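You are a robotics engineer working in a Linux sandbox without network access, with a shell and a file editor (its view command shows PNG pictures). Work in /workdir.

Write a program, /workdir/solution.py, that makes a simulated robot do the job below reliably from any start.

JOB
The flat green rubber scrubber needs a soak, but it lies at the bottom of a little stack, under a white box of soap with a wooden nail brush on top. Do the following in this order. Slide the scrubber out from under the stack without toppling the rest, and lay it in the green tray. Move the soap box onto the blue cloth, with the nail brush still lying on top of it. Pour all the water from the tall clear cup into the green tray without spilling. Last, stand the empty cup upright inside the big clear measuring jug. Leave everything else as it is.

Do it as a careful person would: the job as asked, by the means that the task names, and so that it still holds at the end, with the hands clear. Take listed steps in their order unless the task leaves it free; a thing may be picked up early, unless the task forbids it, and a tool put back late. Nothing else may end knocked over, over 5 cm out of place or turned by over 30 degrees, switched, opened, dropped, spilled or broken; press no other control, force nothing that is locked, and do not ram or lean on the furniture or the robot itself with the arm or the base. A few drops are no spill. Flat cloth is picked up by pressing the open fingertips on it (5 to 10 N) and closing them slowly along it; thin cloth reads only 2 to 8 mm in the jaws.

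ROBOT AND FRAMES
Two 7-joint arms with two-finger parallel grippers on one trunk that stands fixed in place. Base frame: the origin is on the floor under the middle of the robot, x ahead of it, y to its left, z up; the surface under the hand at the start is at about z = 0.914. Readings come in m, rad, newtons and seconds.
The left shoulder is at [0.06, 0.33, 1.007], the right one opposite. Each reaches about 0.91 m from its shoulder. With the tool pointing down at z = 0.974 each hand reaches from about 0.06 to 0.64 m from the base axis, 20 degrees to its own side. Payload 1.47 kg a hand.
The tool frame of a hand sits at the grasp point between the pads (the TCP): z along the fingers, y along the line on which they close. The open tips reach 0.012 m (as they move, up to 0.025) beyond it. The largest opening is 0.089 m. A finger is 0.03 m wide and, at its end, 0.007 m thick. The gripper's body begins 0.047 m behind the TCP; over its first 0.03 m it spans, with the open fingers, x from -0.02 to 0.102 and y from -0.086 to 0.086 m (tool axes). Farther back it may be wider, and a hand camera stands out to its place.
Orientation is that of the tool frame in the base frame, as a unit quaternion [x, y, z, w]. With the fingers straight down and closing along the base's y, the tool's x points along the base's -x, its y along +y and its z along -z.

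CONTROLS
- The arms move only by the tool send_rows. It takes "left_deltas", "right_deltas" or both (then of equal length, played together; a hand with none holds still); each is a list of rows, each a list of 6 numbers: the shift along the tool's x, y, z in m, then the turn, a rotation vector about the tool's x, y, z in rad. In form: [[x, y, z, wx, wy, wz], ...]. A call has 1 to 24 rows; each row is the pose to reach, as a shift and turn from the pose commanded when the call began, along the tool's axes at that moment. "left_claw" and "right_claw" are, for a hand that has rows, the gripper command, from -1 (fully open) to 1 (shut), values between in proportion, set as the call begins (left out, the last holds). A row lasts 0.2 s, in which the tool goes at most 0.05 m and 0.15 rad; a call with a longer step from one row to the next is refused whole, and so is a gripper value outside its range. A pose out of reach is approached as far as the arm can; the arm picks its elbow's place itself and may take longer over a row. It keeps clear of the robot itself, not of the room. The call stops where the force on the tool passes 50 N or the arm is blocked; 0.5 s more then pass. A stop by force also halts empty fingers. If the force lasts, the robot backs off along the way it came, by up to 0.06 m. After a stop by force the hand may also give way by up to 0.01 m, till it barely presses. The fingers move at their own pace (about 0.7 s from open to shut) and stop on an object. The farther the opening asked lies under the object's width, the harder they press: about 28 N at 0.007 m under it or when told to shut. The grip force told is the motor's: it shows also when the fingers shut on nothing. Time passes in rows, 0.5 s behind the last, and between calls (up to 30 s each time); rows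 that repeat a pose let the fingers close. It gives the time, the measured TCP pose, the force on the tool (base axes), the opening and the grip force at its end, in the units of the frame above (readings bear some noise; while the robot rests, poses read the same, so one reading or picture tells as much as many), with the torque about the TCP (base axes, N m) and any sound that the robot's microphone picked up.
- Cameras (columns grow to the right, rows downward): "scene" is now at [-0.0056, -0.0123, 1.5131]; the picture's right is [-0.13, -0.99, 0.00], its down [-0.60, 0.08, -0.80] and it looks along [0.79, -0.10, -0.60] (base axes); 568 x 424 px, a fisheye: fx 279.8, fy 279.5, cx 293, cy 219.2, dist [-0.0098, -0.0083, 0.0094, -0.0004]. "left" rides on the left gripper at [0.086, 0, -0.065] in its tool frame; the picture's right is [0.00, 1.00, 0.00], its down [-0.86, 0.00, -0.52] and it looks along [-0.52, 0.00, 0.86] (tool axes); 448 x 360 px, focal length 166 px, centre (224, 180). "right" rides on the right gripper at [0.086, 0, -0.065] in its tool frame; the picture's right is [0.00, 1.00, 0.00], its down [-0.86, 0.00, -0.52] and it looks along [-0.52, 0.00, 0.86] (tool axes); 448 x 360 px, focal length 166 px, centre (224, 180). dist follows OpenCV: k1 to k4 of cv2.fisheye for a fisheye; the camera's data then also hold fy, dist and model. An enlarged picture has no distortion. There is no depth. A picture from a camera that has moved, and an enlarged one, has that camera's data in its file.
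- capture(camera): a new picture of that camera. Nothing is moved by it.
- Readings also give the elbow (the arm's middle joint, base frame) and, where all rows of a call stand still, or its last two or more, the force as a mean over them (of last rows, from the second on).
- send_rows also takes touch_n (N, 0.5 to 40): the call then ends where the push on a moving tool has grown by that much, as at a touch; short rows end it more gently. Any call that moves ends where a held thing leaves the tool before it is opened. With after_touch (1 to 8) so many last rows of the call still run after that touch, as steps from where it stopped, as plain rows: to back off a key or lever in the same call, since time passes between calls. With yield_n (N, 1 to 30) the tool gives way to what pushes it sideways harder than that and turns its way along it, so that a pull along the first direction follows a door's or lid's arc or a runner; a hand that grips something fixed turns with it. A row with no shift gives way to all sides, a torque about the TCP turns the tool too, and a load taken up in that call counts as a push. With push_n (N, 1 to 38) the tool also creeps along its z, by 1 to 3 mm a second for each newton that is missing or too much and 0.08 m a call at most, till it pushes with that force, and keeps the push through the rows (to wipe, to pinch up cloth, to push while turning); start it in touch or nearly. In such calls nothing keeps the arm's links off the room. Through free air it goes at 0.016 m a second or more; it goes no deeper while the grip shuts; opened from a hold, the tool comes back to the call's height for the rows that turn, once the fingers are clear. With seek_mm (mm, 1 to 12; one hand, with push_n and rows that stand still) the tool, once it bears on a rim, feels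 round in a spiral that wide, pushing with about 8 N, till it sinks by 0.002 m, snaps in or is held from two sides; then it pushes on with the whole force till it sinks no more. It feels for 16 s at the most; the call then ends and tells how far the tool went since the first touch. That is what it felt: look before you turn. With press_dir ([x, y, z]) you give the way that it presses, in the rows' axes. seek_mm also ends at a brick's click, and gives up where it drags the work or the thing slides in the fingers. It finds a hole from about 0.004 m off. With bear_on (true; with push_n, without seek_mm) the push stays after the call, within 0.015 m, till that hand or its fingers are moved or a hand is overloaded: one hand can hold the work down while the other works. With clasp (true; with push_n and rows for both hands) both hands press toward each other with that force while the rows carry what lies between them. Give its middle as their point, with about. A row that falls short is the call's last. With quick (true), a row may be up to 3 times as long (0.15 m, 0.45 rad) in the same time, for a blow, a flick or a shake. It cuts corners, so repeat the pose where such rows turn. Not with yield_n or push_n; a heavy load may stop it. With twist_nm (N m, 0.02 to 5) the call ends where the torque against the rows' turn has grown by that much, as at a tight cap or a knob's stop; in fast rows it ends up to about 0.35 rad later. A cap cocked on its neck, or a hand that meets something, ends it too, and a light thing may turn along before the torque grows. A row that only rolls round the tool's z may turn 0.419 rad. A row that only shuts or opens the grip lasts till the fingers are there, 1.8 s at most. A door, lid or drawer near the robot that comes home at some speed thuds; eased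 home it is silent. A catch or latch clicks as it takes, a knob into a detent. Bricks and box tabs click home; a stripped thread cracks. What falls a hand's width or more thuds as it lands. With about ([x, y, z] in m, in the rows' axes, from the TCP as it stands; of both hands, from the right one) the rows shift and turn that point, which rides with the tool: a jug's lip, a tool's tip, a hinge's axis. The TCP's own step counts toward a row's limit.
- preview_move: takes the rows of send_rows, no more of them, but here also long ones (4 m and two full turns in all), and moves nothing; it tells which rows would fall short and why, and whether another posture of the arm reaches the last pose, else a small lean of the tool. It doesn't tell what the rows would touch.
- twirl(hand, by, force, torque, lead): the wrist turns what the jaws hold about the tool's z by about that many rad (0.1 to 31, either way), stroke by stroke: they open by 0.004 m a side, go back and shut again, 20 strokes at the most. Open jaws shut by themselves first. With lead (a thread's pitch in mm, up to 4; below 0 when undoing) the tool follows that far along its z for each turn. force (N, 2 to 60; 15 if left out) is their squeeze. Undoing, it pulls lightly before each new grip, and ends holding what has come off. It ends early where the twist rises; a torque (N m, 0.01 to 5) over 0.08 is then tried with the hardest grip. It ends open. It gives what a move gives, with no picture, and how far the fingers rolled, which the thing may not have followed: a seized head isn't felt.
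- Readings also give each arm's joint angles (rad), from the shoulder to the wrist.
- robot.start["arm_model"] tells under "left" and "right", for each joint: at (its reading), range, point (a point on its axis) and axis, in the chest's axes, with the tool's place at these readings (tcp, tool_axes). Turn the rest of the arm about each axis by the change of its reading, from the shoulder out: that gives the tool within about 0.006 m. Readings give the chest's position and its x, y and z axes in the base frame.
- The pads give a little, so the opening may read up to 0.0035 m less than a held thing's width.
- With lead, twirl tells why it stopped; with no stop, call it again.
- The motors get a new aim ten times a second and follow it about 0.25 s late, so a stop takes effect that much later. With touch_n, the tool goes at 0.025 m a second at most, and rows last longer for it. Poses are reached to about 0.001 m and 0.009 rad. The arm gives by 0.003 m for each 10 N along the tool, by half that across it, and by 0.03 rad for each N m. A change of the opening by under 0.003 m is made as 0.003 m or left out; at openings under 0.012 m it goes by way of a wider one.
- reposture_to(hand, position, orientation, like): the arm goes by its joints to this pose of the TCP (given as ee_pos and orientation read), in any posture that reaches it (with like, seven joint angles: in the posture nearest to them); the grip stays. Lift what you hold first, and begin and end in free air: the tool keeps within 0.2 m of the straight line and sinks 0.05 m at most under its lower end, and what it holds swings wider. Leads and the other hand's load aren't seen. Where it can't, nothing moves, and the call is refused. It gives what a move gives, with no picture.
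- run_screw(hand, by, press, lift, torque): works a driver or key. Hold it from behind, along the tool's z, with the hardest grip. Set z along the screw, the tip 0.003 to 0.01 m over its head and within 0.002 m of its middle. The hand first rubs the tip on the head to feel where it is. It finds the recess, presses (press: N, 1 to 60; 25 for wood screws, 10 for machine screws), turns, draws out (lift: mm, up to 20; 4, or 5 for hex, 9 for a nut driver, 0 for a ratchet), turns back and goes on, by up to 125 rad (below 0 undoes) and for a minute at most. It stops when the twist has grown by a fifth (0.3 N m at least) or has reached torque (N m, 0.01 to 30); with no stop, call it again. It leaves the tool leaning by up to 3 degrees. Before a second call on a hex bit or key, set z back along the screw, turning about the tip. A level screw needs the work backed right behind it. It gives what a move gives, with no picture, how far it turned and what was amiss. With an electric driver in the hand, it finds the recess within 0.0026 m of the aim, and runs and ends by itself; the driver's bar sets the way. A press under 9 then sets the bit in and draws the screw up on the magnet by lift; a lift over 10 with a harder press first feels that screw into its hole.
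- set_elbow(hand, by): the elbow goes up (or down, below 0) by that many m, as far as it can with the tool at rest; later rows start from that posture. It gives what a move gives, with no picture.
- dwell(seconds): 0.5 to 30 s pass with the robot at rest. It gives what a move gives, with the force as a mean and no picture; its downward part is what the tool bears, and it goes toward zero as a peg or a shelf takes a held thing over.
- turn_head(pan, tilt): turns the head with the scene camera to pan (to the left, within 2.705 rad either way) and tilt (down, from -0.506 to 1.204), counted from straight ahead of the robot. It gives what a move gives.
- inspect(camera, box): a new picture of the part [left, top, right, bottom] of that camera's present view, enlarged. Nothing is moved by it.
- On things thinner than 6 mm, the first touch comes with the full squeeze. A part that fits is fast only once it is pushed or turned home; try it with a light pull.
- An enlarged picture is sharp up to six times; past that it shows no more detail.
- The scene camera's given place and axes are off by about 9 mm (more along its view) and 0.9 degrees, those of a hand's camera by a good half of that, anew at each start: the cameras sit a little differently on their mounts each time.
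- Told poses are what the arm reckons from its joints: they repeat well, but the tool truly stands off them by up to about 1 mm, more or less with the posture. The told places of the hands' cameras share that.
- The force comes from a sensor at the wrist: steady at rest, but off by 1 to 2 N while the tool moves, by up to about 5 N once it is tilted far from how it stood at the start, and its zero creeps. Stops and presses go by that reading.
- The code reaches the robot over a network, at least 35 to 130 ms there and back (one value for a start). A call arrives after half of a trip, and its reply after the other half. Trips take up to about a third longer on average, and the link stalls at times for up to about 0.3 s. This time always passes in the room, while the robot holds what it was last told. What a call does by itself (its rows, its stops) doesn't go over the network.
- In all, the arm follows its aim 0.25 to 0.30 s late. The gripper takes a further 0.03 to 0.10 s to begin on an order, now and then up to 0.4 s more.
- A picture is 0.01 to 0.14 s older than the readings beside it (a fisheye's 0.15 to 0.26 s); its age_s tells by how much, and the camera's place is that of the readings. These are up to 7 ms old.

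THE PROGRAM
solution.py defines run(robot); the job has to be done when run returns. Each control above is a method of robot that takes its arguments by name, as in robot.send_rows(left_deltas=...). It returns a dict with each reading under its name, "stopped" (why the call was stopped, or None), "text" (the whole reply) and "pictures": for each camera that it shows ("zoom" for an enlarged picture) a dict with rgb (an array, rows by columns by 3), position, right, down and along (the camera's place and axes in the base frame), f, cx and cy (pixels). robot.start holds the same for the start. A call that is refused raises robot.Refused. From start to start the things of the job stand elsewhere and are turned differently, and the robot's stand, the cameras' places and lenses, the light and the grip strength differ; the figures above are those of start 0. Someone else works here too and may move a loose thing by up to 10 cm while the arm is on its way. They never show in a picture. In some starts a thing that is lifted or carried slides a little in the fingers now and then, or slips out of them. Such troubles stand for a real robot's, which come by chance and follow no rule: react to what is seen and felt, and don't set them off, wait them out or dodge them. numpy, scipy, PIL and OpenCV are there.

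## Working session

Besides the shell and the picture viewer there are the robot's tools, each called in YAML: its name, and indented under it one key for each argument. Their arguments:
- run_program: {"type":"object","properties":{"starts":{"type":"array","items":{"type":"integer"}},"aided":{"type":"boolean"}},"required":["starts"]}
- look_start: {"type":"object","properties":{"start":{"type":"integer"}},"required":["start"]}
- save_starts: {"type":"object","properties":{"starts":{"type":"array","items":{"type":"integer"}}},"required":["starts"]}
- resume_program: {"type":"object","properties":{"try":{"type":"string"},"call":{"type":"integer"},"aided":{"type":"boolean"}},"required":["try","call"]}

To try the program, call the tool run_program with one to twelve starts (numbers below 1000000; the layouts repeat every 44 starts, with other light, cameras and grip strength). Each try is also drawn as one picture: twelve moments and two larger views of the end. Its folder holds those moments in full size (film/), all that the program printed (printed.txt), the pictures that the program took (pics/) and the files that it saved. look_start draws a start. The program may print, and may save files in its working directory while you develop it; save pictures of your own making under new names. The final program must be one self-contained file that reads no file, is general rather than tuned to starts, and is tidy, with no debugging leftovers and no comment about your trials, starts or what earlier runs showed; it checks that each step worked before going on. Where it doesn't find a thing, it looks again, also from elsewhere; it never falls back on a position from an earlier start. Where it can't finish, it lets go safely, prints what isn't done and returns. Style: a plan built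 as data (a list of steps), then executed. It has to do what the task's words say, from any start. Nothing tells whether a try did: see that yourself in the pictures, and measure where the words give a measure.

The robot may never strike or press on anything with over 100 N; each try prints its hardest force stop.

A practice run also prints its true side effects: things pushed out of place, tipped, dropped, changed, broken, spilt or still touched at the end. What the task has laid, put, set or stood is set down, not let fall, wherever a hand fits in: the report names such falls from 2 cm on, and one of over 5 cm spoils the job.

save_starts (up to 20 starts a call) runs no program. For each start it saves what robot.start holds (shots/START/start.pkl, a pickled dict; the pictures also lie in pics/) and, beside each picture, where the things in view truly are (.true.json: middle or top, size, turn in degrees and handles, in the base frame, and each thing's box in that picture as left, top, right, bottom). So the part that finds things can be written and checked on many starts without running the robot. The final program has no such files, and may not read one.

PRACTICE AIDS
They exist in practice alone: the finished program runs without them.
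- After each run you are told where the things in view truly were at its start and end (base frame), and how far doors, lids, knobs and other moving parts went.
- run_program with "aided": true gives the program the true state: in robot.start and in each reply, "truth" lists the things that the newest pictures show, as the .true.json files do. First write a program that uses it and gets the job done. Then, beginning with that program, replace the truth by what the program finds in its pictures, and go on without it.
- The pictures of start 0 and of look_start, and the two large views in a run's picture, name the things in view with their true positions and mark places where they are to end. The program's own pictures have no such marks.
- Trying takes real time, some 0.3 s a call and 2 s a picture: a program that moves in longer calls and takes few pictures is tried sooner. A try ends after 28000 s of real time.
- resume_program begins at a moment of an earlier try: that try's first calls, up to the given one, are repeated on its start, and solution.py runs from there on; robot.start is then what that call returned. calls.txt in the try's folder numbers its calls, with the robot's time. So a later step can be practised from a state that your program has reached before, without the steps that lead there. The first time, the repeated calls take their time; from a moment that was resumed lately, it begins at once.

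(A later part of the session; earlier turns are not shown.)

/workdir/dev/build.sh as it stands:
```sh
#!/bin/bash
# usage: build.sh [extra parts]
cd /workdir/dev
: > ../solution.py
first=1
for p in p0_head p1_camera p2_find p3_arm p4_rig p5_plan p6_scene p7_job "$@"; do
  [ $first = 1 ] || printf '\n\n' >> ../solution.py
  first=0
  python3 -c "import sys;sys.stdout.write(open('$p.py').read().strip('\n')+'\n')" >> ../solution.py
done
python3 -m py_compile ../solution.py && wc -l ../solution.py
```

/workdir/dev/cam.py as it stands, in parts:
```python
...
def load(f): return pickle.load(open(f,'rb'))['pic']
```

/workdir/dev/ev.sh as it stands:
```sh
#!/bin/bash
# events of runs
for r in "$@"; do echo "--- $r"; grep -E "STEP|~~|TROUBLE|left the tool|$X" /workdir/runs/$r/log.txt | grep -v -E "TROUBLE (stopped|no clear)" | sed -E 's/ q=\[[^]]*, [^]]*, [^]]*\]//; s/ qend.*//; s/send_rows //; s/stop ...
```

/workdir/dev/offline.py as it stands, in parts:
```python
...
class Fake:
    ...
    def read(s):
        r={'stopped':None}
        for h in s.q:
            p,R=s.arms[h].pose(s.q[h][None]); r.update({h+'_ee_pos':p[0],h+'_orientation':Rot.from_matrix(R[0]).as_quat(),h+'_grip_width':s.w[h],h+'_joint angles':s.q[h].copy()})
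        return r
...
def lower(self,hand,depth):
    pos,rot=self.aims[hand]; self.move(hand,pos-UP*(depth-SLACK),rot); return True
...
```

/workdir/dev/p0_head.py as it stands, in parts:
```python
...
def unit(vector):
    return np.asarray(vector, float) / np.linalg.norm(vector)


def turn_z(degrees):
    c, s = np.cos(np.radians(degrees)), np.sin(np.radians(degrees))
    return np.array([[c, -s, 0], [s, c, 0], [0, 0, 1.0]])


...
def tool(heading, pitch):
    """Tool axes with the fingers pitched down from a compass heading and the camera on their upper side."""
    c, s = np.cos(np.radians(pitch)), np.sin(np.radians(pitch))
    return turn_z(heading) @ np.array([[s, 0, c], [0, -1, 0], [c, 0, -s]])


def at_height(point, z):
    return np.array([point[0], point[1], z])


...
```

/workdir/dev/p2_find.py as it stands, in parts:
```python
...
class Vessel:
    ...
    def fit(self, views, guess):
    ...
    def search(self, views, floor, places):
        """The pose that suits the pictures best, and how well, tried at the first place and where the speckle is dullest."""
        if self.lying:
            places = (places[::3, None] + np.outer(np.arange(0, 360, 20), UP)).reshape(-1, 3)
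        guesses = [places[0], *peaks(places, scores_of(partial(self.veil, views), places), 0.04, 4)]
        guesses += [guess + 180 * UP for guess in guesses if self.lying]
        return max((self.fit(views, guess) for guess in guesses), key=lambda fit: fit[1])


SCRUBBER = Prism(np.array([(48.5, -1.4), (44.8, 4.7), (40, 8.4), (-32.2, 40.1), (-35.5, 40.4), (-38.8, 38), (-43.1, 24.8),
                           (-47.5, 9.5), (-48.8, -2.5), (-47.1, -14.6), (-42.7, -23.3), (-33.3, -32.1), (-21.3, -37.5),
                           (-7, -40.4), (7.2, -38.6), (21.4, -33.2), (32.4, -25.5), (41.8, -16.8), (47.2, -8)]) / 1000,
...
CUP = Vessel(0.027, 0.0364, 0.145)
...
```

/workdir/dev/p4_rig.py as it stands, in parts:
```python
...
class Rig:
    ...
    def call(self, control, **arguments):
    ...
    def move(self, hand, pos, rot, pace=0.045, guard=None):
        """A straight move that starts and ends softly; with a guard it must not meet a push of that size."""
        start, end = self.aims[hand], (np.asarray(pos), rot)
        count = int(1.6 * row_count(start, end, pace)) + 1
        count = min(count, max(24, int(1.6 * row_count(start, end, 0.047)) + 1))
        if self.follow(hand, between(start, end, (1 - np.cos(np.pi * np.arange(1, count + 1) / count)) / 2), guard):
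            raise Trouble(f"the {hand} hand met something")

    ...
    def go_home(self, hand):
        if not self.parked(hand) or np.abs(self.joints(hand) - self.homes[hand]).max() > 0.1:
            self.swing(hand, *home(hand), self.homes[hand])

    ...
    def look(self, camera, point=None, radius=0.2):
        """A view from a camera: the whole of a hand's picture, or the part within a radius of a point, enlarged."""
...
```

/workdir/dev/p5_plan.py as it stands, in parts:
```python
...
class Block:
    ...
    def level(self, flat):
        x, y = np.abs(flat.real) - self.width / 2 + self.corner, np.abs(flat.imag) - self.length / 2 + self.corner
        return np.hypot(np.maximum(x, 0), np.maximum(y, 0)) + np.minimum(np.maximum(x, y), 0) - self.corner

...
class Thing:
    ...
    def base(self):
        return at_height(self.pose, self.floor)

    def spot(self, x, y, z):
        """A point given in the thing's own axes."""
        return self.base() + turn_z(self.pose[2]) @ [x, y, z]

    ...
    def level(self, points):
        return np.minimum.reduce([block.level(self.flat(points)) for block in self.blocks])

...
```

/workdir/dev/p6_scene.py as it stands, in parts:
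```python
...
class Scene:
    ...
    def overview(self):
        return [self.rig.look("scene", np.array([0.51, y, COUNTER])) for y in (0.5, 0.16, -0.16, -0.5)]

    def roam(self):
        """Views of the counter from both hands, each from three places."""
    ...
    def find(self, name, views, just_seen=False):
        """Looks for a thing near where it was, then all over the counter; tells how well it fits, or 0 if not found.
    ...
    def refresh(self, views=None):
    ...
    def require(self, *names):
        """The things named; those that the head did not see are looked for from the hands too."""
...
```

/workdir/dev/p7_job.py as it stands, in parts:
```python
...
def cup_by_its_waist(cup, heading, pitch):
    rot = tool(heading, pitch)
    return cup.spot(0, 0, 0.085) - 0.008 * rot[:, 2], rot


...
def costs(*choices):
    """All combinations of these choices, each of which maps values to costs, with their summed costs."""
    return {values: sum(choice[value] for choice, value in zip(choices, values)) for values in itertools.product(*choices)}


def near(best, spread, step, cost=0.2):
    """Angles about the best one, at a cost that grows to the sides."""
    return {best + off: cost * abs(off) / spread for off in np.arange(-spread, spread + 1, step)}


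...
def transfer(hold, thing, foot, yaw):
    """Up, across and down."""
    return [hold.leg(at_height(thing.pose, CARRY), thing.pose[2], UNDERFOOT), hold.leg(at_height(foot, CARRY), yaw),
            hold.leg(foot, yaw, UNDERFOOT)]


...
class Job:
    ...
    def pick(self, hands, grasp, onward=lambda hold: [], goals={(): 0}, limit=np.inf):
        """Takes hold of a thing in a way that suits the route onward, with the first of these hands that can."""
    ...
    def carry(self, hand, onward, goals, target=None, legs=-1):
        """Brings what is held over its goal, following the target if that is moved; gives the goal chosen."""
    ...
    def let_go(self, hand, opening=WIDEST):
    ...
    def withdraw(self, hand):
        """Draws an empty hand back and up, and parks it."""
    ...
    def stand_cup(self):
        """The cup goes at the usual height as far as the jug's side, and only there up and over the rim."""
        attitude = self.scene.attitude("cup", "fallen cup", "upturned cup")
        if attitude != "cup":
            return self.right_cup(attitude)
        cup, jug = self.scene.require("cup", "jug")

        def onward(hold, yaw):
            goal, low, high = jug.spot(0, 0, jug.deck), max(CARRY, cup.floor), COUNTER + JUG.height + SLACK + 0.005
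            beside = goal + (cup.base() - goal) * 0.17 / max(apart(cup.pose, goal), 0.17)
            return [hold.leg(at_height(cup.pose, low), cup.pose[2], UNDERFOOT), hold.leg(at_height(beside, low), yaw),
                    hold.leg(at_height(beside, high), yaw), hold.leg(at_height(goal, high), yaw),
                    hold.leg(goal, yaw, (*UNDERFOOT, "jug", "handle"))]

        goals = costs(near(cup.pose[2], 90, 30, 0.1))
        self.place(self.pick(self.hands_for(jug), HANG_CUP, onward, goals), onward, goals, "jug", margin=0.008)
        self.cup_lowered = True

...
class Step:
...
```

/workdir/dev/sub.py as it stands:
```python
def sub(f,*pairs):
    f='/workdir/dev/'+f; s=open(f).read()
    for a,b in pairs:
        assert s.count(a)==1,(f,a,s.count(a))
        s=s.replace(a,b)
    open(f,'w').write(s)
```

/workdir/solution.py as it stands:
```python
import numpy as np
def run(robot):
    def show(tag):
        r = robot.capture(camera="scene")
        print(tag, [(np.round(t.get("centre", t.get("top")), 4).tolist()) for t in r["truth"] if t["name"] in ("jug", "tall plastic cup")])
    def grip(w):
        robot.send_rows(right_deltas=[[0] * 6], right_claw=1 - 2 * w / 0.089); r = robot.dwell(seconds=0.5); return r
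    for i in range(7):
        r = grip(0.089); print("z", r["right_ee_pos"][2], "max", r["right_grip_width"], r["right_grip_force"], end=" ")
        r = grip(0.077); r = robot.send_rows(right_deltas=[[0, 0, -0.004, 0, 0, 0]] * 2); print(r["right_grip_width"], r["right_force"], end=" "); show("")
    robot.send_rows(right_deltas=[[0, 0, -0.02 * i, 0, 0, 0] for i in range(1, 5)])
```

resume_program:
  try: "026_start22"
  call: 316
  aided: true

```text
start 22: the program ran to its end; ended at 601 s after 43 calls; force stops 0; side effects: none; picture: runs/028_start22/film.png
truly, at the start (base frame, m): silicone scrubber middle [0.55, -0.149, 0.921], turned -90.0 degrees; peg tray top [0.462, 0.095, 0.918], turned 144.0 degrees; soap box middle [0.559, -0.155, 0.944], turned -90.0 degrees; face cloth middle [0.781, 0.078, 0.917], its own corners [[0.646, 0.216, 0.918], [0.643, -0.047, 0.917], [0.908, -0.054, 0.916], [0.912, 0.208, 0.919]], 100% lying open; tall plastic cup middle [0.492, 0.35, 0.987], turned 128.0 degrees; peg tray middle [0.462, 0.095, 0.934], turned 144.0 degrees; jug top [0.516, -0.547, 0.918], turned 160.0 degrees; nail brush middle [0.559, -0.155, 0.978], turned -90.0 degrees
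truly, at the end (base frame, m): silicone scrubber middle [0.461, 0.096, 0.925], turned -92.0 degrees; peg tray top [0.462, 0.095, 0.918], turned 144.0 degrees; soap box middle [0.733, 0.075, 0.936], turned -12.0 degrees; face cloth middle [0.781, 0.078, 0.917], its own corners [[0.646, 0.216, 0.918], [0.643, -0.047, 0.917], [0.908, -0.054, 0.916], [0.912, 0.208, 0.919]], 100% lying open; tall plastic cup middle [0.522, -0.55, 0.991], turned 87.0 degrees; peg tray middle [0.462, 0.095, 0.934], turned 144.0 degrees; jug top [0.519, -0.549, 0.918], turned 160.0 degrees; measuring jug middle [0.505, -0.544, 0.986], turned 160.0 degrees; worn sponge middle [0.674, -0.505, 0.925]; tea towel middle [0.758, -0.72, 0.917], its own corners [[0.644, -0.887, 0.915], [0.649, -0.885, 0.917], [0.648, -0.879, 0.918], [0.648, -0.874, 0.92]], 27% lying open; powder scoop middle [0.82, -0.45, 0.935], turned -10.0 degrees; sponge middle [0.71, 0.4, 0.93]; striped sport socks middle [0.7, -0.27, 0.941]; sink stopper middle [0.67, 0.28, 0.928], turned -90.0 degrees
truly, parts that move: top drawer slides from 0 (shut) to 420 (open) mm: 0 at the start, 0 to 0 on the way, 0 at the end
z 1.0425 max 0.0843 0.1 0.0772 [-0.2, -0.4, 0.0]  [[0.523, -0.55, 0.991], [0.519, -0.548, 0.918]]
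z 1.0464 max 0.0869 0.1 0.0768 [0.1, -0.2, 0.4]  [[0.52, -0.55, 0.991]]
z 1.0505 max 0.0872 0.0 0.0772 [0.3, 0.0, 0.0]  [[0.523, -0.549, 0.991], [0.52, -0.549, 0.918]]
z 1.0543 max 0.0881 0.1 0.078 [0.1, -0.1, 0.4]  [[0.52, -0.55, 0.991], [0.517, -0.549, 0.918]]
z 1.0588 max 0.0881 0.1 0.078 [0.2, 0.0, 0.2]  [[0.524, -0.549, 0.991], [0.521, -0.549, 0.918]]
z 1.0627 max 0.0884 0.0 0.0768 [0.4, 0.1, 0.3]  [[0.522, -0.55, 0.991], [0.519, -0.549, 0.918]]
z 1.067 max 0.0887 0.1 0.0768 [0.2, 0.0, 0.2]  [[0.522, -0.55, 0.991], [0.519, -0.549, 0.918]]
```

```bash
cd /workdir/dev; python3 - <<'EOF'
from sub import sub
sub('p7_job.py',
('''    rot = tool(heading, pitch)
    return cup.spot(0, 0, CUP.height) + 0.02 * rot[:, 2], rot''','''    """Only the thin ends of the fingers go below the rim, so that they have room to open inside the jug."""
    rot = tool(heading, pitch)
    return cup.spot(0, 0, CUP.height) + 0.009 * rot[:, 2], rot'''),
('"jug", margin=0.008)','"jug", margin=0.0065)'))
sub('p2_find.py',
('''        guesses += [guess + 180 * UP for guess in guesses if self.lying]
        return max((self.fit(views, guess) for guess in guesses), key=lambda fit: fit[1])''',
'''        guesses += [guess + 180 * UP for guess in guesses if self.lying]
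        fits = [self.fit(views, guess) for guess in guesses]
        if self.lying:
            pose = max(fits, key=lambda fit: fit[1])[0]
            fits += [self.fit(views, pose + turn_z(pose[2]) @ [along, 0, turn]) for along in (-0.035, 0.035) for turn in (0, 180)]
        return max(fits, key=lambda fit: fit[1])'''))
EOF
./build.sh log
```

```text
1685 ../solution.py
```

save_starts:
  starts: [45,89]

```text
shots/45: start.pkl, pics/000_scene.true.json, pics/000_right.true.json, pics/000_left.true.json
shots/89: start.pkl, pics/000_scene.true.json, pics/000_right.true.json, pics/000_left.true.json
```

```bash
cd /workdir; python3 - <<'EOF'
import json,glob
for s in (1,45,89):
    for f in glob.glob(f'shots/{s}/pics/*.true.json'):
        for t in json.load(open(f))['things']:
            if 'jug' in t['name']: print(s,f[-22:-10],{k:v for k,v in t.items() if k in('name','centre','top','tilt','yaw')})
EOF
```

```text
1 cs/000_scene {'name': 'jug', 'top': [0.617, -0.775, 0.969], 'yaw': 154.0}
1 cs/000_right {'name': 'jug', 'top': [0.617, -0.775, 0.969], 'yaw': 154.0}
1 ics/000_left {'name': 'jug', 'top': [0.617, -0.775, 0.969], 'yaw': 154.0}
45 cs/000_scene {'name': 'jug', 'top': [0.617, -0.775, 0.969], 'yaw': 154.0}
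45 cs/000_right {'name': 'jug', 'top': [0.617, -0.775, 0.969], 'yaw': 154.0}
45 ics/000_left {'name': 'jug', 'top': [0.617, -0.775, 0.969], 'yaw': 154.0}
89 cs/000_scene {'name': 'jug', 'top': [0.617, -0.775, 0.969], 'yaw': 154.0}
89 cs/000_right {'name': 'jug', 'top': [0.617, -0.775, 0.969], 'yaw': 154.0}
89 ics/000_left {'name': 'jug', 'top': [0.617, -0.775, 0.969], 'yaw': 154.0}
```

run_program:
  starts: [63,99,91,98,103,49,56,66]
  aided: true

```text
start 63: the program ran to its end; ended at 490 s after 269 calls; force stops 0; side effects: none; picture: runs/030_start63/film.png
truly, at the start (base frame, m): silicone scrubber middle [0.5, -0.199, 0.921], turned -90.0 degrees; peg tray top [0.42, 0.1, 0.918], turned 25.0 degrees; soap box middle [0.509, -0.205, 0.944], turned -90.0 degrees; face cloth middle [0.731, 0.028, 0.917], its own corners [[0.596, 0.166, 0.918], [0.593, -0.097, 0.917], [0.858, -0.104, 0.916], [0.862, 0.158, 0.919]], 100% lying open; tall plastic cup middle [0.494, 0.471, 0.987], turned 119.0 degrees; peg tray middle [0.42, 0.1, 0.934], turned 25.0 degrees; jug top [0.42, -0.548, 0.918], turned 116.0 degrees; nail brush middle [0.509, -0.205, 0.978], turned -90.0 degrees
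truly, at the end (base frame, m): silicone scrubber middle [0.423, 0.097, 0.925], turned -91.0 degrees; peg tray top [0.42, 0.1, 0.918], turned 25.0 degrees; soap box middle [0.684, 0.026, 0.936], turned -139.0 degrees; face cloth middle [0.731, 0.028, 0.917], its own corners [[0.596, 0.166, 0.918], [0.593, -0.097, 0.917], [0.858, -0.104, 0.916], [0.862, 0.158, 0.919]], 100% lying open; tall plastic cup middle [0.421, -0.55, 0.991], turned 77.0 degrees; peg tray middle [0.42, 0.1, 0.934], turned 25.0 degrees; jug top [0.42, -0.548, 0.918], turned 116.0 degrees; measuring jug middle [0.414, -0.535, 0.986], turned 116.0 degrees; worn sponge middle [0.624, -0.555, 0.925]; striped sport socks middle [0.65, -0.32, 0.941]; sponge middle [0.66, 0.35, 0.93]; sink stopper middle [0.62, 0.23, 0.928], turned -90.0 degrees; striped sport socks middle [0.66, -0.2, 0.941]; powder scoop middle [0.77, -0.5, 0.935], turned -10.0 degrees; scrubbing brush middle [0.79, 0.333, 0.956], turned -82.0 degrees
truly, parts that move: tumble dryer water tank slides from 0 (shut) to 200 (open) mm: 0 at the start, 0 to 0 on the way, 0 at the end; top drawer slides from 0 (shut) to 420 (open) mm: 0 at the start, 0 to 0 on the way, 0 at the end; kitchen scale tare button slides from 0 (shut) to 2 (open) mm: -0 at the start, -0 to -0 on the way, -0 at the end; tumble dryer program dial turns from 0 (shut) to 315 (open) degrees: 0 at the start, 0 to 0 on the way, 0 at the end; tumble dryer start button slides from 0 (shut) to 2 (open) mm: -0 at the start, -0 to -0 on the way, -0 at the end; tumble dryer power button slides from 0 (shut) to 2 (open) mm: -0 at the start, -0 to -0 on the way, -0 at the end; spray bottle trigger turns from 0 (shut) to 20 (open) degrees: -0 at the start, -0 to -0 on the way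, -0 at the end; washer start button slides from 0 (shut) to 3 (open) mm: -0 at the start, -0 to -0 on the way, -0 at the end
The job is done.

start 99: the program ran to its end; ended at 626 s after 355 calls; force stops 0; side effects: none; picture: runs/030_start99/film.png
truly, at the start (base frame, m): silicone scrubber middle [0.5, -0.149, 0.921], turned -90.0 degrees; peg tray top [0.434, 0.193, 0.918], turned 133.0 degrees; soap box middle [0.509, -0.155, 0.944], turned -90.0 degrees; face cloth middle [0.731, 0.078, 0.917], its own corners [[0.596, 0.216, 0.918], [0.593, -0.047, 0.917], [0.858, -0.054, 0.916], [0.862, 0.208, 0.919]], 100% lying open; tall plastic cup middle [0.552, 0.416, 0.987], turned 78.0 degrees; peg tray middle [0.434, 0.193, 0.934], turned 133.0 degrees; jug top [0.487, -0.484, 0.918], turned -84.0 degrees; nail brush middle [0.509, -0.155, 0.978], turned -90.0 degrees
truly, at the end (base frame, m): silicone scrubber middle [0.434, 0.194, 0.925], turned -97.0 degrees; peg tray top [0.434, 0.193, 0.918], turned 133.0 degrees; soap box middle [0.735, 0.076, 0.936], turned -10.0 degrees; face cloth middle [0.732, 0.078, 0.917], its own corners [[0.596, 0.216, 0.918], [0.593, -0.047, 0.917], [0.858, -0.054, 0.916], [0.862, 0.208, 0.919]], 100% lying open; tall plastic cup middle [0.486, -0.482, 0.991], turned 53.0 degrees; peg tray middle [0.434, 0.193, 0.934], turned 133.0 degrees; jug top [0.487, -0.484, 0.918], turned -84.0 degrees; measuring jug middle [0.488, -0.499, 0.986], turned -84.0 degrees; worn sponge middle [0.624, -0.505, 0.925]; sponge middle [0.66, 0.4, 0.93]; sink stopper middle [0.62, 0.28, 0.928], turned -90.0 degrees; striped sport socks middle [0.65, -0.27, 0.941]; powder scoop middle [0.77, -0.45, 0.935],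 turned -10.0 degrees; scrubbing brush middle [0.79, 0.383, 0.956], turned -82.0 degrees
truly, parts that move: tumble dryer program dial turns from 0 (shut) to 315 (open) degrees: 0 at the start, 0 to 0 on the way, 0 at the end; tumble dryer water tank slides from 0 (shut) to 200 (open) mm: 0 at the start, 0 to 0 on the way, 0 at the end; top drawer slides from 0 (shut) to 420 (open) mm: 0 at the start, 0 to 0 on the way, 0 at the end; kitchen scale tare button slides from 0 (shut) to 2 (open) mm: -0 at the start, -0 to -0 on the way, -0 at the end; tumble dryer start button slides from 0 (shut) to 2 (open) mm: -0 at the start, -0 to -0 on the way, -0 at the end; spray bottle trigger turns from 0 (shut) to 20 (open) degrees: -0 at the start, -0 to -0 on the way, -0 at the end; washer start button slides from 0 (shut) to 3 (open) mm: -0 at the start, -0 to -0 on the way, -0 at the end
lay the scrubber in the tray: stopped in row 7 (right hand): the held thing left the tool; the commanded pose is now the measured one
lay the scrubber in the tray: stopped in row 9 (right hand): the held thing left the tool; the commanded pose is now the measured one
The job is done.

start 91: the program ran to its end; ended at 454 s after 269 calls; force stops 0; side effects: none; picture: runs/030_start91/film.png
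truly, at the start (base frame, m): silicone scrubber middle [0.5, -0.149, 0.921], turned -90.0 degrees; peg tray top [0.505, 0.084, 0.918], turned 87.0 degrees; soap box middle [0.509, -0.155, 0.944], turned -90.0 degrees; face cloth middle [0.731, 0.078, 0.917], its own corners [[0.596, 0.216, 0.918], [0.593, -0.047, 0.917], [0.858, -0.054, 0.916], [0.862, 0.208, 0.919]], 100% lying open; tall plastic cup middle [0.36, 0.154, 0.987], turned 13.0 degrees; peg tray middle [0.505, 0.084, 0.934], turned 87.0 degrees; jug top [0.508, -0.372, 0.918], turned 135.0 degrees; nail brush middle [0.509, -0.155, 0.978], turned -90.0 degrees; measuring jug middle [0.498, -0.362, 0.986], turned 135.0 degrees
truly, at the end (base frame, m): silicone scrubber middle [0.504, 0.085, 0.925], turned -90.0 degrees; peg tray top [0.505, 0.084, 0.918], turned 87.0 degrees; soap box middle [0.73, 0.075, 0.936], turned -37.0 degrees; face cloth middle [0.731, 0.078, 0.917], its own corners [[0.596, 0.216, 0.918], [0.593, -0.047, 0.917], [0.858, -0.054, 0.916], [0.862, 0.208, 0.919]], 100% lying open; tall plastic cup middle [0.51, -0.375, 0.991], turned 33.0 degrees; peg tray middle [0.505, 0.084, 0.934], turned 87.0 degrees; jug top [0.508, -0.373, 0.918], turned 135.0 degrees; measuring jug middle [0.498, -0.363, 0.986], turned 135.0 degrees; worn sponge middle [0.624, -0.505, 0.925]; sponge middle [0.66, 0.4, 0.93]; sink stopper middle [0.62, 0.28, 0.928], turned -90.0 degrees; striped sport socks middle [0.65, -0.27, 0.941]; powder scoop middle [0.77, -0.45, 0.935], turned -10.0 degrees; scrubbing brush middle [0.79, 0.383, 0.956], turned -82.0 degrees
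truly, parts that move: tumble dryer program dial turns from 0 (shut) to 315 (open) degrees: 0 at the start, 0 to 0 on the way, 0 at the end; tumble dryer water tank slides from 0 (shut) to 200 (open) mm: 0 at the start, 0 to 0 on the way, 0 at the end; top drawer slides from 0 (shut) to 420 (open) mm: 0 at the start, 0 to 0 on the way, 0 at the end; kitchen scale tare button slides from 0 (shut) to 2 (open) mm: -0 at the start, -0 to -0 on the way, -0 at the end; tumble dryer start button slides from 0 (shut) to 2 (open) mm: -0 at the start, -0 to -0 on the way, -0 at the end; tumble dryer power button slides from 0 (shut) to 2 (open) mm: -0 at the start, -0 to -0 on the way, -0 at the end; spray bottle trigger turns from 0 (shut) to 20 (open) degrees: -0 at the start, -0 to -0 on the way, -0 at the end
The job is done.

start 98: the program ran to its end; ended at 532 s after 305 calls; force stops 0; side effects: none; picture: runs/030_start98/film.png
truly, at the start (base frame, m): silicone scrubber middle [0.55, -0.149, 0.921], turned -90.0 degrees; peg tray top [0.5, 0.117, 0.918], turned 73.0 degrees; soap box middle [0.559, -0.155, 0.944], turned -90.0 degrees; face cloth middle [0.781, 0.078, 0.917], its own corners [[0.646, 0.216, 0.918], [0.643, -0.047, 0.917], [0.908, -0.054, 0.916], [0.912, 0.208, 0.919]], 100% lying open; tall plastic cup middle [0.485, 0.327, 0.987], turned 136.0 degrees; peg tray middle [0.5, 0.117, 0.934], turned 73.0 degrees; jug top [0.462, -0.442, 0.918], turned 12.0 degrees; nail brush middle [0.559, -0.155, 0.978], turned -90.0 degrees
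truly, at the end (base frame, m): silicone scrubber middle [0.499, 0.117, 0.925], turned -90.0 degrees; peg tray top [0.5, 0.117, 0.918], turned 73.0 degrees; soap box middle [0.735, 0.075, 0.936], turned -18.0 degrees; face cloth middle [0.781, 0.078, 0.917], its own corners [[0.646, 0.216, 0.918], [0.643, -0.047, 0.917], [0.908, -0.054, 0.916], [0.912, 0.208, 0.919]], 100% lying open; tall plastic cup middle [0.462, -0.441, 0.991], turned 119.0 degrees; peg tray middle [0.5, 0.117, 0.934], turned 73.0 degrees; jug top [0.462, -0.442, 0.918], turned 12.0 degrees; measuring jug middle [0.476, -0.439, 0.986], turned 12.0 degrees; worn sponge middle [0.674, -0.505, 0.925]; sponge middle [0.71, 0.4, 0.93]; sink stopper middle [0.67, 0.28, 0.928], turned -90.0 degrees; striped sport socks middle [0.7, -0.27, 0.941]
truly, parts that move: tumble dryer program dial turns from 0 (shut) to 315 (open) degrees: 0 at the start, 0 to 0 on the way, 0 at the end; tumble dryer water tank slides from 0 (shut) to 200 (open) mm: 0 at the start, 0 to 0 on the way, 0 at the end; top drawer slides from 0 (shut) to 420 (open) mm: 0 at the start, 0 to 0 on the way, 0 at the end; kitchen scale tare button slides from 0 (shut) to 2 (open) mm: -0 at the start, -0 to -0 on the way, -0 at the end; middle drawer slides from 0 (shut) to 420 (open) mm: 0 at the start, 0 to 0 on the way, 0 at the end; tumble dryer start button slides from 0 (shut) to 2 (open) mm: -0 at the start, -0 to -0 on the way, -0 at the end; tumble dryer power button slides from 0 (shut) to 2 (open) mm: -0 at the start, -0 to -0 on the way, -0 at the end; spray bottle trigger turns from 0 (shut) to 20 (open) degrees: -0 at the start, -0 to -0 on the way, -0 at the end
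The job is done.

start 103: the program ran to its end; ended at 691 s after 365 calls; force stops 0; side effects: none; picture: runs/030_start103/film.png
truly, at the start (base frame, m): silicone scrubber middle [0.5, -0.149, 0.921], turned -90.0 degrees; peg tray top [0.465, 0.151, 0.918], turned -86.0 degrees; soap box middle [0.509, -0.155, 0.944], turned -90.0 degrees; face cloth middle [0.731, 0.078, 0.917], its own corners [[0.596, 0.216, 0.918], [0.593, -0.046, 0.917], [0.858, -0.054, 0.916], [0.862, 0.209, 0.919]], 100% lying open; tall plastic cup middle [0.52, 0.39, 0.987], turned -60.0 degrees; peg tray middle [0.465, 0.151, 0.934], turned -86.0 degrees; jug top [0.443, -0.533, 0.918], turned -24.0 degrees; nail brush middle [0.509, -0.155, 0.978], turned -90.0 degrees; striped sport socks middle [0.66, -0.15, 0.941]; striped sport socks middle [0.65, -0.27, 0.941]
truly, at the end (base frame, m): silicone scrubber middle [0.468, 0.149, 0.925], turned -91.0 degrees; peg tray top [0.465, 0.151, 0.918], turned -85.0 degrees; soap box middle [0.733, 0.076, 0.936], turned -14.0 degrees; face cloth middle [0.731, 0.078, 0.917], its own corners [[0.596, 0.216, 0.918], [0.593, -0.046, 0.917], [0.858, -0.054, 0.916], [0.862, 0.209, 0.919]], 100% lying open; tall plastic cup middle [0.441, -0.53, 0.991], turned -91.0 degrees; peg tray middle [0.465, 0.151, 0.934], turned -85.0 degrees; jug top [0.443, -0.532, 0.918], turned -24.0 degrees; measuring jug middle [0.456, -0.538, 0.986], turned -24.0 degrees; worn sponge middle [0.624, -0.505, 0.925]; sponge middle [0.66, 0.4, 0.93]; sink stopper middle [0.62, 0.28, 0.928], turned -90.0 degrees; striped sport socks middle [0.65, -0.27, 0.941]; powder scoop middle [0.77, -0.45, 0.935], turned -10.0 degrees; scrubbing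 brush middle [0.79, 0.383, 0.956], turned -82.0 degrees
truly, parts that move: tumble dryer program dial turns from 0 (shut) to 315 (open) degrees: 0 at the start, 0 to 0 on the way, 0 at the end; tumble dryer water tank slides from 0 (shut) to 200 (open) mm: 0 at the start, 0 to 0 on the way, 0 at the end; top drawer slides from 0 (shut) to 420 (open) mm: 0 at the start, 0 to 0 on the way, 0 at the end; kitchen scale tare button slides from 0 (shut) to 2 (open) mm: -0 at the start, -0 to -0 on the way, -0 at the end; middle drawer slides from 0 (shut) to 420 (open) mm: 0 at the start, 0 to 0 on the way, 0 at the end; tumble dryer start button slides from 0 (shut) to 2 (open) mm: -0 at the start, -0 to -0 on the way, -0 at the end; tumble dryer power button slides from 0 (shut) to 2 (open) mm: -0 at the start, -0 to -0 on the way, -0 at the end; washer start button slides from 0 (shut) to 3 (open) mm: -0 at the start, -0 to -0 on the way, -0 at the end
stand the cup in the jug: stopped in row 7 (right hand): the held thing left the tool; the commanded pose is now the measured one
The job is done.

start 49: the program ran to its end; ended at 486 s after 269 calls; force stops 0; side effects: none; picture: runs/030_start49/film.png
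truly, at the start (base frame, m): silicone scrubber middle [0.5, -0.149, 0.921], turned -90.0 degrees; peg tray top [0.44, 0.121, 0.918], turned 29.0 degrees; soap box middle [0.509, -0.155, 0.944], turned -90.0 degrees; face cloth middle [0.731, 0.078, 0.917], its own corners [[0.596, 0.216, 0.918], [0.593, -0.046, 0.917], [0.858, -0.054, 0.916], [0.862, 0.209, 0.919]], 100% lying open; tall plastic cup middle [0.384, 0.46, 0.987], turned 138.0 degrees; peg tray middle [0.44, 0.121, 0.934], turned 29.0 degrees; jug top [0.46, -0.453, 0.918], turned 58.0 degrees; nail brush middle [0.509, -0.155, 0.978], turned -90.0 degrees; measuring jug middle [0.468, -0.441, 0.986], turned 58.0 degrees; striped sport socks middle [0.66, -0.15, 0.941]; striped sport socks middle [0.65, -0.27, 0.941]
truly, at the end (base frame, m): silicone scrubber middle [0.44, 0.12, 0.925], turned -91.0 degrees; peg tray top [0.44, 0.121, 0.918], turned 29.0 degrees; soap box middle [0.734, 0.077, 0.936], turned -40.0 degrees; face cloth middle [0.731, 0.078, 0.917], its own corners [[0.596, 0.216, 0.918], [0.593, -0.046, 0.917], [0.858, -0.054, 0.916], [0.862, 0.209, 0.919]], 100% lying open; tall plastic cup middle [0.461, -0.457, 0.991], turned 113.0 degrees; peg tray middle [0.44, 0.121, 0.934], turned 29.0 degrees; jug top [0.46, -0.454, 0.918], turned 58.0 degrees; measuring jug middle [0.468, -0.442, 0.986], turned 58.0 degrees; worn sponge middle [0.624, -0.505, 0.925]; sponge middle [0.66, 0.4, 0.93]; sink stopper middle [0.62, 0.28, 0.928], turned -90.0 degrees; striped sport socks middle [0.65, -0.27, 0.941]; powder scoop middle [0.77, -0.45, 0.935], turned -10.0 degrees; scrubbing brush middle [0.79, 0.383, 0.956], turned -82.0 degrees
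truly, parts that move: tumble dryer program dial turns from 0 (shut) to 315 (open) degrees: 0 at the start, 0 to 0 on the way, 0 at the end; tumble dryer water tank slides from 0 (shut) to 200 (open) mm: 0 at the start, 0 to 0 on the way, 0 at the end; top drawer slides from 0 (shut) to 420 (open) mm: 0 at the start, 0 to 0 on the way, 0 at the end; kitchen scale tare button slides from 0 (shut) to 2 (open) mm: -0 at the start, -0 to -0 on the way, -0 at the end; tumble dryer start button slides from 0 (shut) to 2 (open) mm: -0 at the start, -0 to -0 on the way, -0 at the end; tumble dryer power button slides from 0 (shut) to 2 (open) mm: -0 at the start, -0 to -0 on the way, -0 at the end; spray bottle trigger turns from 0 (shut) to 20 (open) degrees: -0 at the start, -0 to -0 on the way, -0 at the end
The job is done.

start 56: the program ran to its end; ended at 481 s after 273 calls; force stops 0; side effects: none; picture: runs/030_start56/film.png
truly, at the start (base frame, m): silicone scrubber middle [0.5, -0.149, 0.921], turned -90.0 degrees; peg tray top [0.415, 0.123, 0.918], turned -145.0 degrees; soap box middle [0.509, -0.155, 0.944], turned -90.0 degrees; face cloth middle [0.731, 0.078, 0.917], its own corners [[0.596, 0.216, 0.918], [0.593, -0.046, 0.917], [0.858, -0.054, 0.916], [0.862, 0.209, 0.919]], 100% lying open; tall plastic cup middle [0.439, 0.382, 0.987], turned -143.0 degrees; peg tray middle [0.415, 0.123, 0.934], turned -145.0 degrees; jug top [0.434, -0.536, 0.918], turned 9.0 degrees; nail brush middle [0.509, -0.155, 0.978], turned -90.0 degrees
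truly, at the end (base frame, m): silicone scrubber middle [0.414, 0.123, 0.925], turned -90.0 degrees; peg tray top [0.415, 0.123, 0.918], turned -145.0 degrees; soap box middle [0.734, 0.077, 0.936], turned -9.0 degrees; face cloth middle [0.731, 0.078, 0.917], its own corners [[0.596, 0.216, 0.918], [0.593, -0.046, 0.917], [0.858, -0.054, 0.916], [0.862, 0.209, 0.919]], 100% lying open; tall plastic cup middle [0.436, -0.537, 0.991], turned -165.0 degrees; peg tray middle [0.415, 0.123, 0.934], turned -145.0 degrees; jug top [0.434, -0.536, 0.918], turned 9.0 degrees; measuring jug middle [0.448, -0.534, 0.986], turned 9.0 degrees; worn sponge middle [0.624, -0.505, 0.925]; sponge middle [0.66, 0.4, 0.93]; sink stopper middle [0.62, 0.28, 0.928], turned -90.0 degrees; striped sport socks middle [0.65, -0.27, 0.941]; powder scoop middle [0.77, -0.45, 0.935], turned -10.0 degrees; scrubbing brush middle [0.79, 0.383, 0.956], turned -82.0 degrees
truly, parts that move: tumble dryer program dial turns from 0 (shut) to 315 (open) degrees: 0 at the start, 0 to 0 on the way, 0 at the end; tumble dryer water tank slides from 0 (shut) to 200 (open) mm: 0 at the start, 0 to 0 on the way, 0 at the end; top drawer slides from 0 (shut) to 420 (open) mm: 0 at the start, 0 to 0 on the way, 0 at the end; kitchen scale tare button slides from 0 (shut) to 2 (open) mm: -0 at the start, -0 to -0 on the way, -0 at the end; spray bottle trigger turns from 0 (shut) to 20 (open) degrees: -0 at the start, -0 to -0 on the way, -0 at the end; middle drawer slides from 0 (shut) to 420 (open) mm: 0 at the start, 0 to 0 on the way, 0 at the end; tumble dryer start button slides from 0 (shut) to 2 (open) mm: -0 at the start, -0 to -0 on the way, -0 at the end; tumble dryer power button slides from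 0 (shut) to 2 (open) mm: -0 at the start, -0 to -0 on the way, -0 at the end
The job is done.

start 66: the program ran to its end; ended at 557 s after 306 calls; force stops 0; side effects: none; picture: runs/030_start66/film.png
truly, at the start (base frame, m): silicone scrubber middle [0.55, -0.149, 0.921], turned -90.0 degrees; peg tray top [0.462, 0.095, 0.918], turned 144.0 degrees; soap box middle [0.559, -0.155, 0.944], turned -90.0 degrees; face cloth middle [0.781, 0.078, 0.917], its own corners [[0.646, 0.216, 0.918], [0.643, -0.046, 0.917], [0.908, -0.054, 0.916], [0.912, 0.209, 0.919]], 100% lying open; tall plastic cup middle [0.492, 0.35, 0.987], turned 128.0 degrees; peg tray middle [0.462, 0.095, 0.934], turned 144.0 degrees; jug top [0.516, -0.547, 0.918], turned 160.0 degrees; nail brush middle [0.559, -0.155, 0.978], turned -90.0 degrees; sink stopper middle [0.67, 0.28, 0.928], turned -90.0 degrees
truly, at the end (base frame, m): silicone scrubber middle [0.462, 0.094, 0.925], turned -89.0 degrees; peg tray top [0.462, 0.095, 0.918], turned 144.0 degrees; soap box middle [0.734, 0.076, 0.936], turned -11.0 degrees; face cloth middle [0.781, 0.078, 0.917], its own corners [[0.646, 0.216, 0.918], [0.643, -0.046, 0.917], [0.908, -0.054, 0.916], [0.912, 0.209, 0.919]], 100% lying open; tall plastic cup middle [0.518, -0.551, 0.991], turned 87.0 degrees; peg tray middle [0.462, 0.095, 0.934], turned 144.0 degrees; measuring jug middle [0.503, -0.544, 0.986], turned 160.0 degrees; worn sponge middle [0.674, -0.505, 0.925]; sponge middle [0.71, 0.4, 0.93]; sink stopper middle [0.67, 0.28, 0.928], turned -90.0 degrees; striped sport socks middle [0.7, -0.27, 0.941]
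truly, parts that move: tumble dryer program dial turns from 0 (shut) to 315 (open) degrees: 0 at the start, 0 to 0 on the way, 0 at the end; tumble dryer water tank slides from 0 (shut) to 200 (open) mm: 0 at the start, 0 to 0 on the way, 0 at the end; top drawer slides from 0 (shut) to 420 (open) mm: 0 at the start, 0 to 0 on the way, 0 at the end; kitchen scale tare button slides from 0 (shut) to 2 (open) mm: -0 at the start, -0 to -0 on the way, -0 at the end; middle drawer slides from 0 (shut) to 420 (open) mm: 0 at the start, 0 to 0 on the way, 0 at the end; tumble dryer start button slides from 0 (shut) to 2 (open) mm: -0 at the start, -0 to -0 on the way, -0 at the end; tumble dryer power button slides from 0 (shut) to 2 (open) mm: -0 at the start, -0 to -0 on the way, -0 at the end; spray bottle trigger turns from 0 (shut) to 20 (open) degrees: -0 at the start, -0 to -0 on the way, -0 at the end
The job is done.
```

```bash
cd /workdir; X="NOTHING" N=16 dev/ev.sh 030_start{63,99,91,98,103,49,56,66} | grep -v -E "truth (scrubber|soap|box) .* -> " ; python3 dev/endview.py tmp/e.png 030_start{63,99,91,98,103,49,56,66}
```

```text
--- 030_start63
== STEP lay the scrubber
  ~~ slid scrubber by [0.004, -0.002, -0.002] tilt 0.0 at z 0.962 call 122
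== STEP pour the water i
  ~~ slid cup by [0.0, -0.001, 0.005] tilt 1.0 at z 1.082 call 198
  ~~ slid cup by [-0.0, -0.001, 0.007] tilt 1.0 at z 1.089 call 205
--- 030_start99
== STEP lay the scrubber
  ~~ slid scrubber by [0.004, -0.001, -0.078] tilt 0.0 at z 0.921 call 116
116 t=186.2 right 7r at [0.4032, -0.1548, 1.0154] F[0.0, -0.2, 0.7] w=0.0477 STOP 7 (right hand) OUT
  ~~ slid scrubber by [0.008, -0.048, -0.078] tilt 1.0 at z 0.922 call 147
147 t=231.7 right 24r at [0.4127, -0.054, 1.0171] F[-0.2, -0.2, 0.7] w=0.048 STOP 9 (right hand) OUT
--- 030_start91
--- 030_start98
== STEP move the soap bo
  ~~ slid soap by [0.001, 0.0, -0.006] tilt 0.0 at z 1.004 call 194
--- 030_start103
== STEP lay the scrubber
  ~~ slid scrubber by [0.005, -0.002, -0.001] tilt 1.0 at z 0.999 call 117
== STEP pour the water i
  ~~ slid cup by [0.0, 0.0, -0.018] tilt 1.0 at z 1.049 call 196
  ~~ slid cup by [0.0, -0.001, 0.006] tilt 2.0 at z 1.064 call 197
  ~~ slid cup by [0.001, 0.005, -0.004] tilt 111.0 at z 1.056 call 203
  ~~ slid cup by [-0.001, -0.002, 0.005] tilt 1.0 at z 1.066 call 209
== STEP stand the cup in
  ~~ slid cup by [0.004, -0.059, -0.084] tilt 47.0 at z 0.984 call 245
245 t=427.1 right 7r at [0.4715, -0.1208, 1.1307] F[0.5, -0.3, -0.7] w=0.06 STOP 7 (right hand) OUT
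  ~~ truth cup [0.476, -0.181, 0.984, -1.0, 47.0] -> [0.478, -0.207, 0.946, -42.0, 86.0]
--- 030_start49
--- 030_start56
--- 030_start66
```

View /workdir/tmp/e.png

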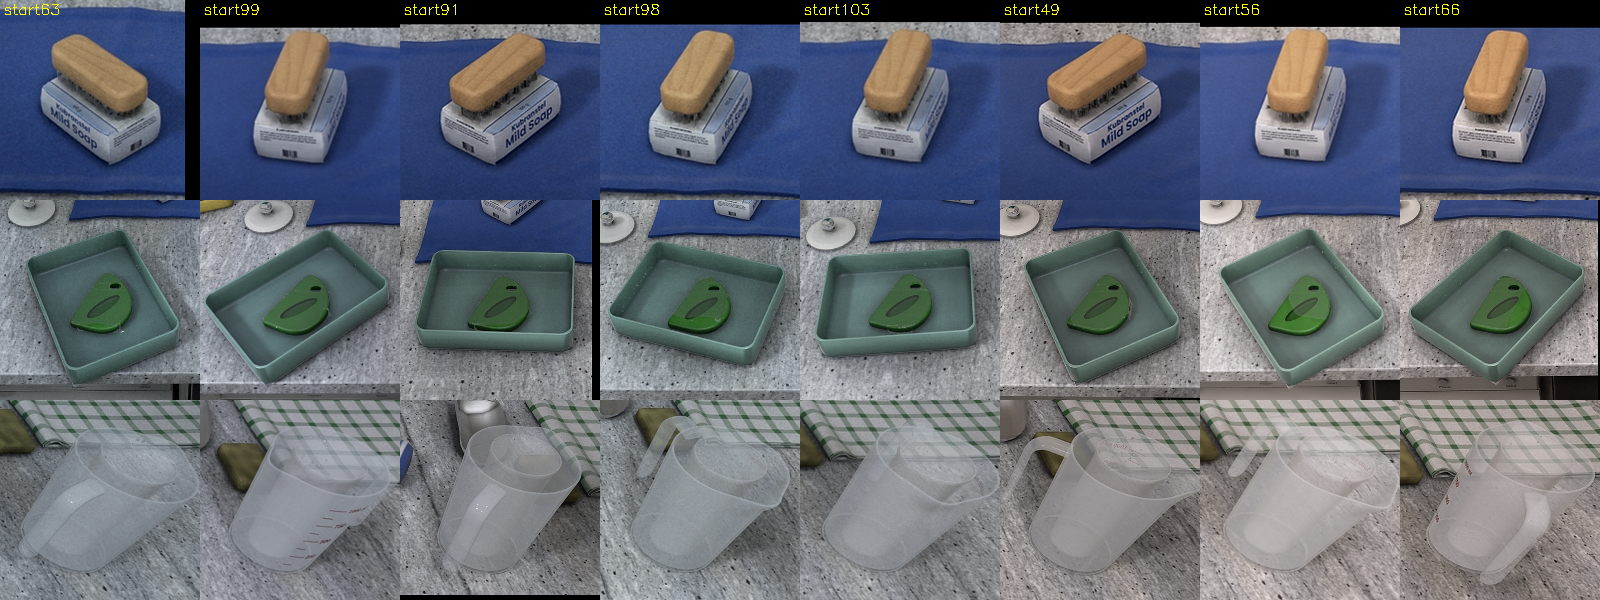

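look_start:
  start: 45

```text
time: 0.0
left_ee_pos: [0.3121, 0.0737, 1.289]
left_orientation: [0.0, 1.0, 0.0, 0.001]
left_force: [0.0, 0.0, 0.0]
left_ft_torque: [0.0, 0.0, 0.0]
left_grip_width: 0.0888
left_grip_force: 0.1
left_joint angles: [0.723, -0.112, 0.061, 1.185, 0.007, 2.068, -2.354]
left_elbow: [0.0723, 0.3151, 1.3041]
right_ee_pos: [0.4336, -0.3305, 1.2293]
right_orientation: [0.0, 1.0, -0.001, 0.0]
right_force: [0.0, 0.0, 0.0]
right_ft_torque: [0.0, 0.0, 0.0]
right_grip_width: 0.0888
right_grip_force: 0.1
right_joint angles: [1.494, -0.536, -0.923, 1.459, -0.463, 1.984, -2.695]
right_elbow: [0.0918, -0.4551, 1.2751]
chest position: [-0.0001, -0.0, 1.007]
chest axes: [[1.0, 0.0, 0.0], [0.0, 1.0, 0.0], [0.0, 0.0, 1.0]]
head pan, tilt: [0.009, 1.15]
pictures: runs/031_start45/pics/000_scene.png, runs/031_start45/pics/000_right.png, runs/031_start45/pics/000_left.png
```

View /workdir/runs/031_start45/pics/000_scene.png

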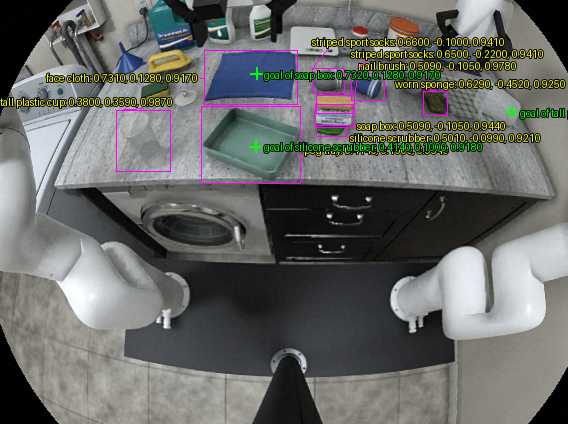

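View /workdir/runs/031_start45/pics/000_right.png

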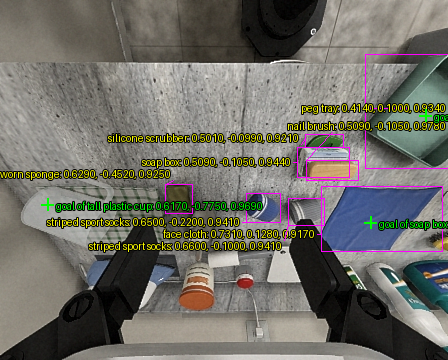

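```bash
cd /workdir; ls -d runs/0[12][0-9]_* runs/030_* | wc -l; for d in runs/01[5-9]_* runs/02[0-6]_* runs/030_*; do [ -f $d/log.txt ] && grep -H -E "left the tool|has slipped|has been moved" $d/log.txt | sed -E 's/runs.//; s/.log.txt//; s/ t=[0-9.]+ send_rows//; s/ F\[.*stopped in/ /; s/\((left|right) hand.*//' | cut -c1-100; done; python3 - <<'EOF'
exec(''.join(open(f'/workdir/dev/{p}.py').read()+'\n\n' for p in 'p0_head p1_camera p2_find'.split()))
o=SCRUBBER.outline
print([(a,int(1000*np.ptp((o*np.exp(-1j*np.radians(a))).real))) for a in range(0,180,10)])
EOF
```

```text
60
021_start10:249 left 24r at [0.5105, -0.1138, 1.026]  row 11 
021_start10:  !! TROUBLE stopped in row 11 
021_start10:280 right 24r at [0.4969, -0.224, 1.2289]  row 10 
021_start10:  !! TROUBLE stopped in row 10 
021_start11:117 right 24r at [0.406, -0.0968, 1.0167]  row 7 
021_start11:  !! TROUBLE stopped in row 7 
021_start11:148 right 24r at [0.4084, -0.0148, 1.0177]  row 11 
021_start11:  !! TROUBLE stopped in row 11 
021_start14:116 right 9r at [0.452, -0.1072, 1.0166]  row 9 
021_start14:  !! TROUBLE stopped in row 9 
021_start14:275 right 24r at [0.4951, -0.2107, 1.2293]  row 10 
021_start14:  !! TROUBLE stopped in row 10 
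021_start15:245 right 17r at [0.4638, -0.1217, 1.2277]  row 17 
021_start15:  !! TROUBLE stopped in row 17 
021_start15:300 right 7r at [0.539, -0.194, 1.0345]  row 7 
021_start15:  !! TROUBLE stopped in row 7 
021_start16:117 right 24r at [0.397, 0.0226, 1.0171]  row 11 
021_start16:  !! TROUBLE stopped in row 11 
021_start18:193 left 7r at [0.4835, -0.1146, 1.0029]  row 5 
021_start18:  !! TROUBLE stopped in row 5 
024_start59:209 left 20r at [0.4556, -0.1127, 1.0813]  row 20 
024_start59:  !! TROUBLE stopped in row 20 
025_start59:  !! TROUBLE the upturned cup has slipped
026_start20:116 right 9r at [0.4019, -0.1541, 0.9973]  row 7 
026_start20:  !! TROUBLE stopped in row 7 
026_start20:  !! TROUBLE the scrubber has been moved
026_start22:  !! TROUBLE the scrubber has been moved
030_start103:245 right 7r at [0.4715, -0.1208, 1.1307]  row 7 
030_start103:  !! TROUBLE stopped in row 7 
030_start99:116 right 7r at [0.4032, -0.1548, 1.0154]  row 7 
030_start99:  !! TROUBLE stopped in row 7 
030_start99:147 right 24r at [0.4127, -0.054, 1.0171]  row 9 
030_start99:  !! TROUBLE stopped in row 9 
[(0, 97), (10, 96), (20, 94), (30, 89), (40, 84), (50, 78), (60, 71), (70, 69), (80, 74), (90, 80), (100, 85), (110, 88), (120, 92), (130, 94), (140, 96), (150, 97), (160, 96), (170, 96)]
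```

```bash
cd /workdir; grep -n -A3 "STEP lay" runs/030_start49/log.txt | cut -c1-120; grep -B12 "STEP lay" runs/030_start49/log.txt | grep -E "^[0-9]" | cut -c1-80; cat > dev/r3.py <<'EOF'
def _T(n="scrubber"):
    _JOB.rig.look("scene"); return _TRUTH[n]
def _drag(job, at, way, hand="right"):
    rig = job.rig; rot = tool(0, 90)
    rig.move(hand, at_height(at, HIGH), rot); rig.grip = rig.grip
    rig.call("send_rows", **{f"{hand}_deltas": [[0.0] * 6], f"{hand}_claw": 1.0})
    rig.move(hand, at_height(at, COUNTER + 0.085), rot)
    rig.lower(hand, 0.062)
    origin, axes = rig.aims[hand]
    rows = [np.r_[(way * i / 24) @ axes, 0, 0, 0].tolist() for i in range(1, 25)]
    r = rig.call("send_rows", **{f"{hand}_deltas": rows}, push_n=5)
    rig.aims[hand] = rig.pose(hand)
    rig.move(hand, at_height(rig.pose(hand)[0], HIGH), rot); job.let_go(hand); rig.go_home(hand)
def _exp(job):
    scene = job.scene
    t = _T(); print("before", _r(t)); _drag(job, t[:3], np.array([0.04, 0.0, 0])); print("dragged", _r(_T()))
    for off in (0.03, 0.015, 0.0, -0.015, -0.03, 0.04):
        scene.refresh()
        scrubber, tray = scene.require("scrubber", "tray")
        goal = tray.spot(0, -0.1 - off, 0); out = unit(goal - tray.base())
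        onward = lambda hold, yaw: transfer(hold, scrubber, goal + UP * 0.06, yaw)
        goals = costs(near(scrubber.pose[2], 90, 30))
        hand = job.pick(("right", "left"), LIFT_SCRUBBER, onward, goals); job.carry(hand, onward, goals)
        job.let_go(hand); job.withdraw(hand)
        views = scene.roam() + scene.overview(); t = _T()
        print("off", off, "landed", _r(t), "level", _r(tray.level(t[:3])), "views", views[0].number, "q", scene.find("scrubber", views[-4:]), scene.find("scrubber", views), _r(scrubber.pose))
        side = np.sign(tray.level(t[:3]))
        _drag(job, t[:3] + side * out * 0.015, side * out * 0.05); t = _T()
        print("   dragged", _r(t), "level", _r(tray.level(t[:3])), "tray", _r(_TRUTH["tray"]))
ATTEMPTS = 1
PLAN = [PLAN[0], Step("exp", _exp, lambda job: True)]
EOF
dev/build.sh log r3
```

```text
74:== STEP lay the scrubber in the tray
75-  plan right pick [[-1, 90.0], [-0.5263760810836136]] c=0.06 165/210 2.7s {} qend [0.41, 0.44, 0.58, 1.61, -0.26, 1.1
76-97 t=162.1 reposture_to right 0r at [0.4044, -0.1481, 1.174] F[-0.3, 0.0, 0.2] w=0.0888 q=[0.09, -0.25, 0.32, 1.69, 0
77-  find scrubber v[37, 38] ok [0.413, -0.142, 0.198] q=[np.float32(0.96)] err [1.0, -0.2] 0.2 0.8s
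85 t=142.3 send_rows left 1r at [0.5408, -0.1238, 0.9416] F[0.1, -0.6, -4.1] w=0
87 t=146.2 send_rows left 10r at [0.5538, -0.0657, 0.9954] F[0.2, -0.8, -4.2] w=
88 t=148.6 send_rows left 9r at [0.5533, -0.0658, 1.174] F[0.2, -0.7, -3.8] w=0.
89 t=149.7 send_rows left 1r at [0.5533, -0.0656, 1.1741] F[0.2, -0.8, -4.0] w=0
91 t=153.1 reposture_to left 0r at [0.4497, 0.4401, 1.2204] F[0.3, -0.2, -0.9] w
1718 ../solution.py
```

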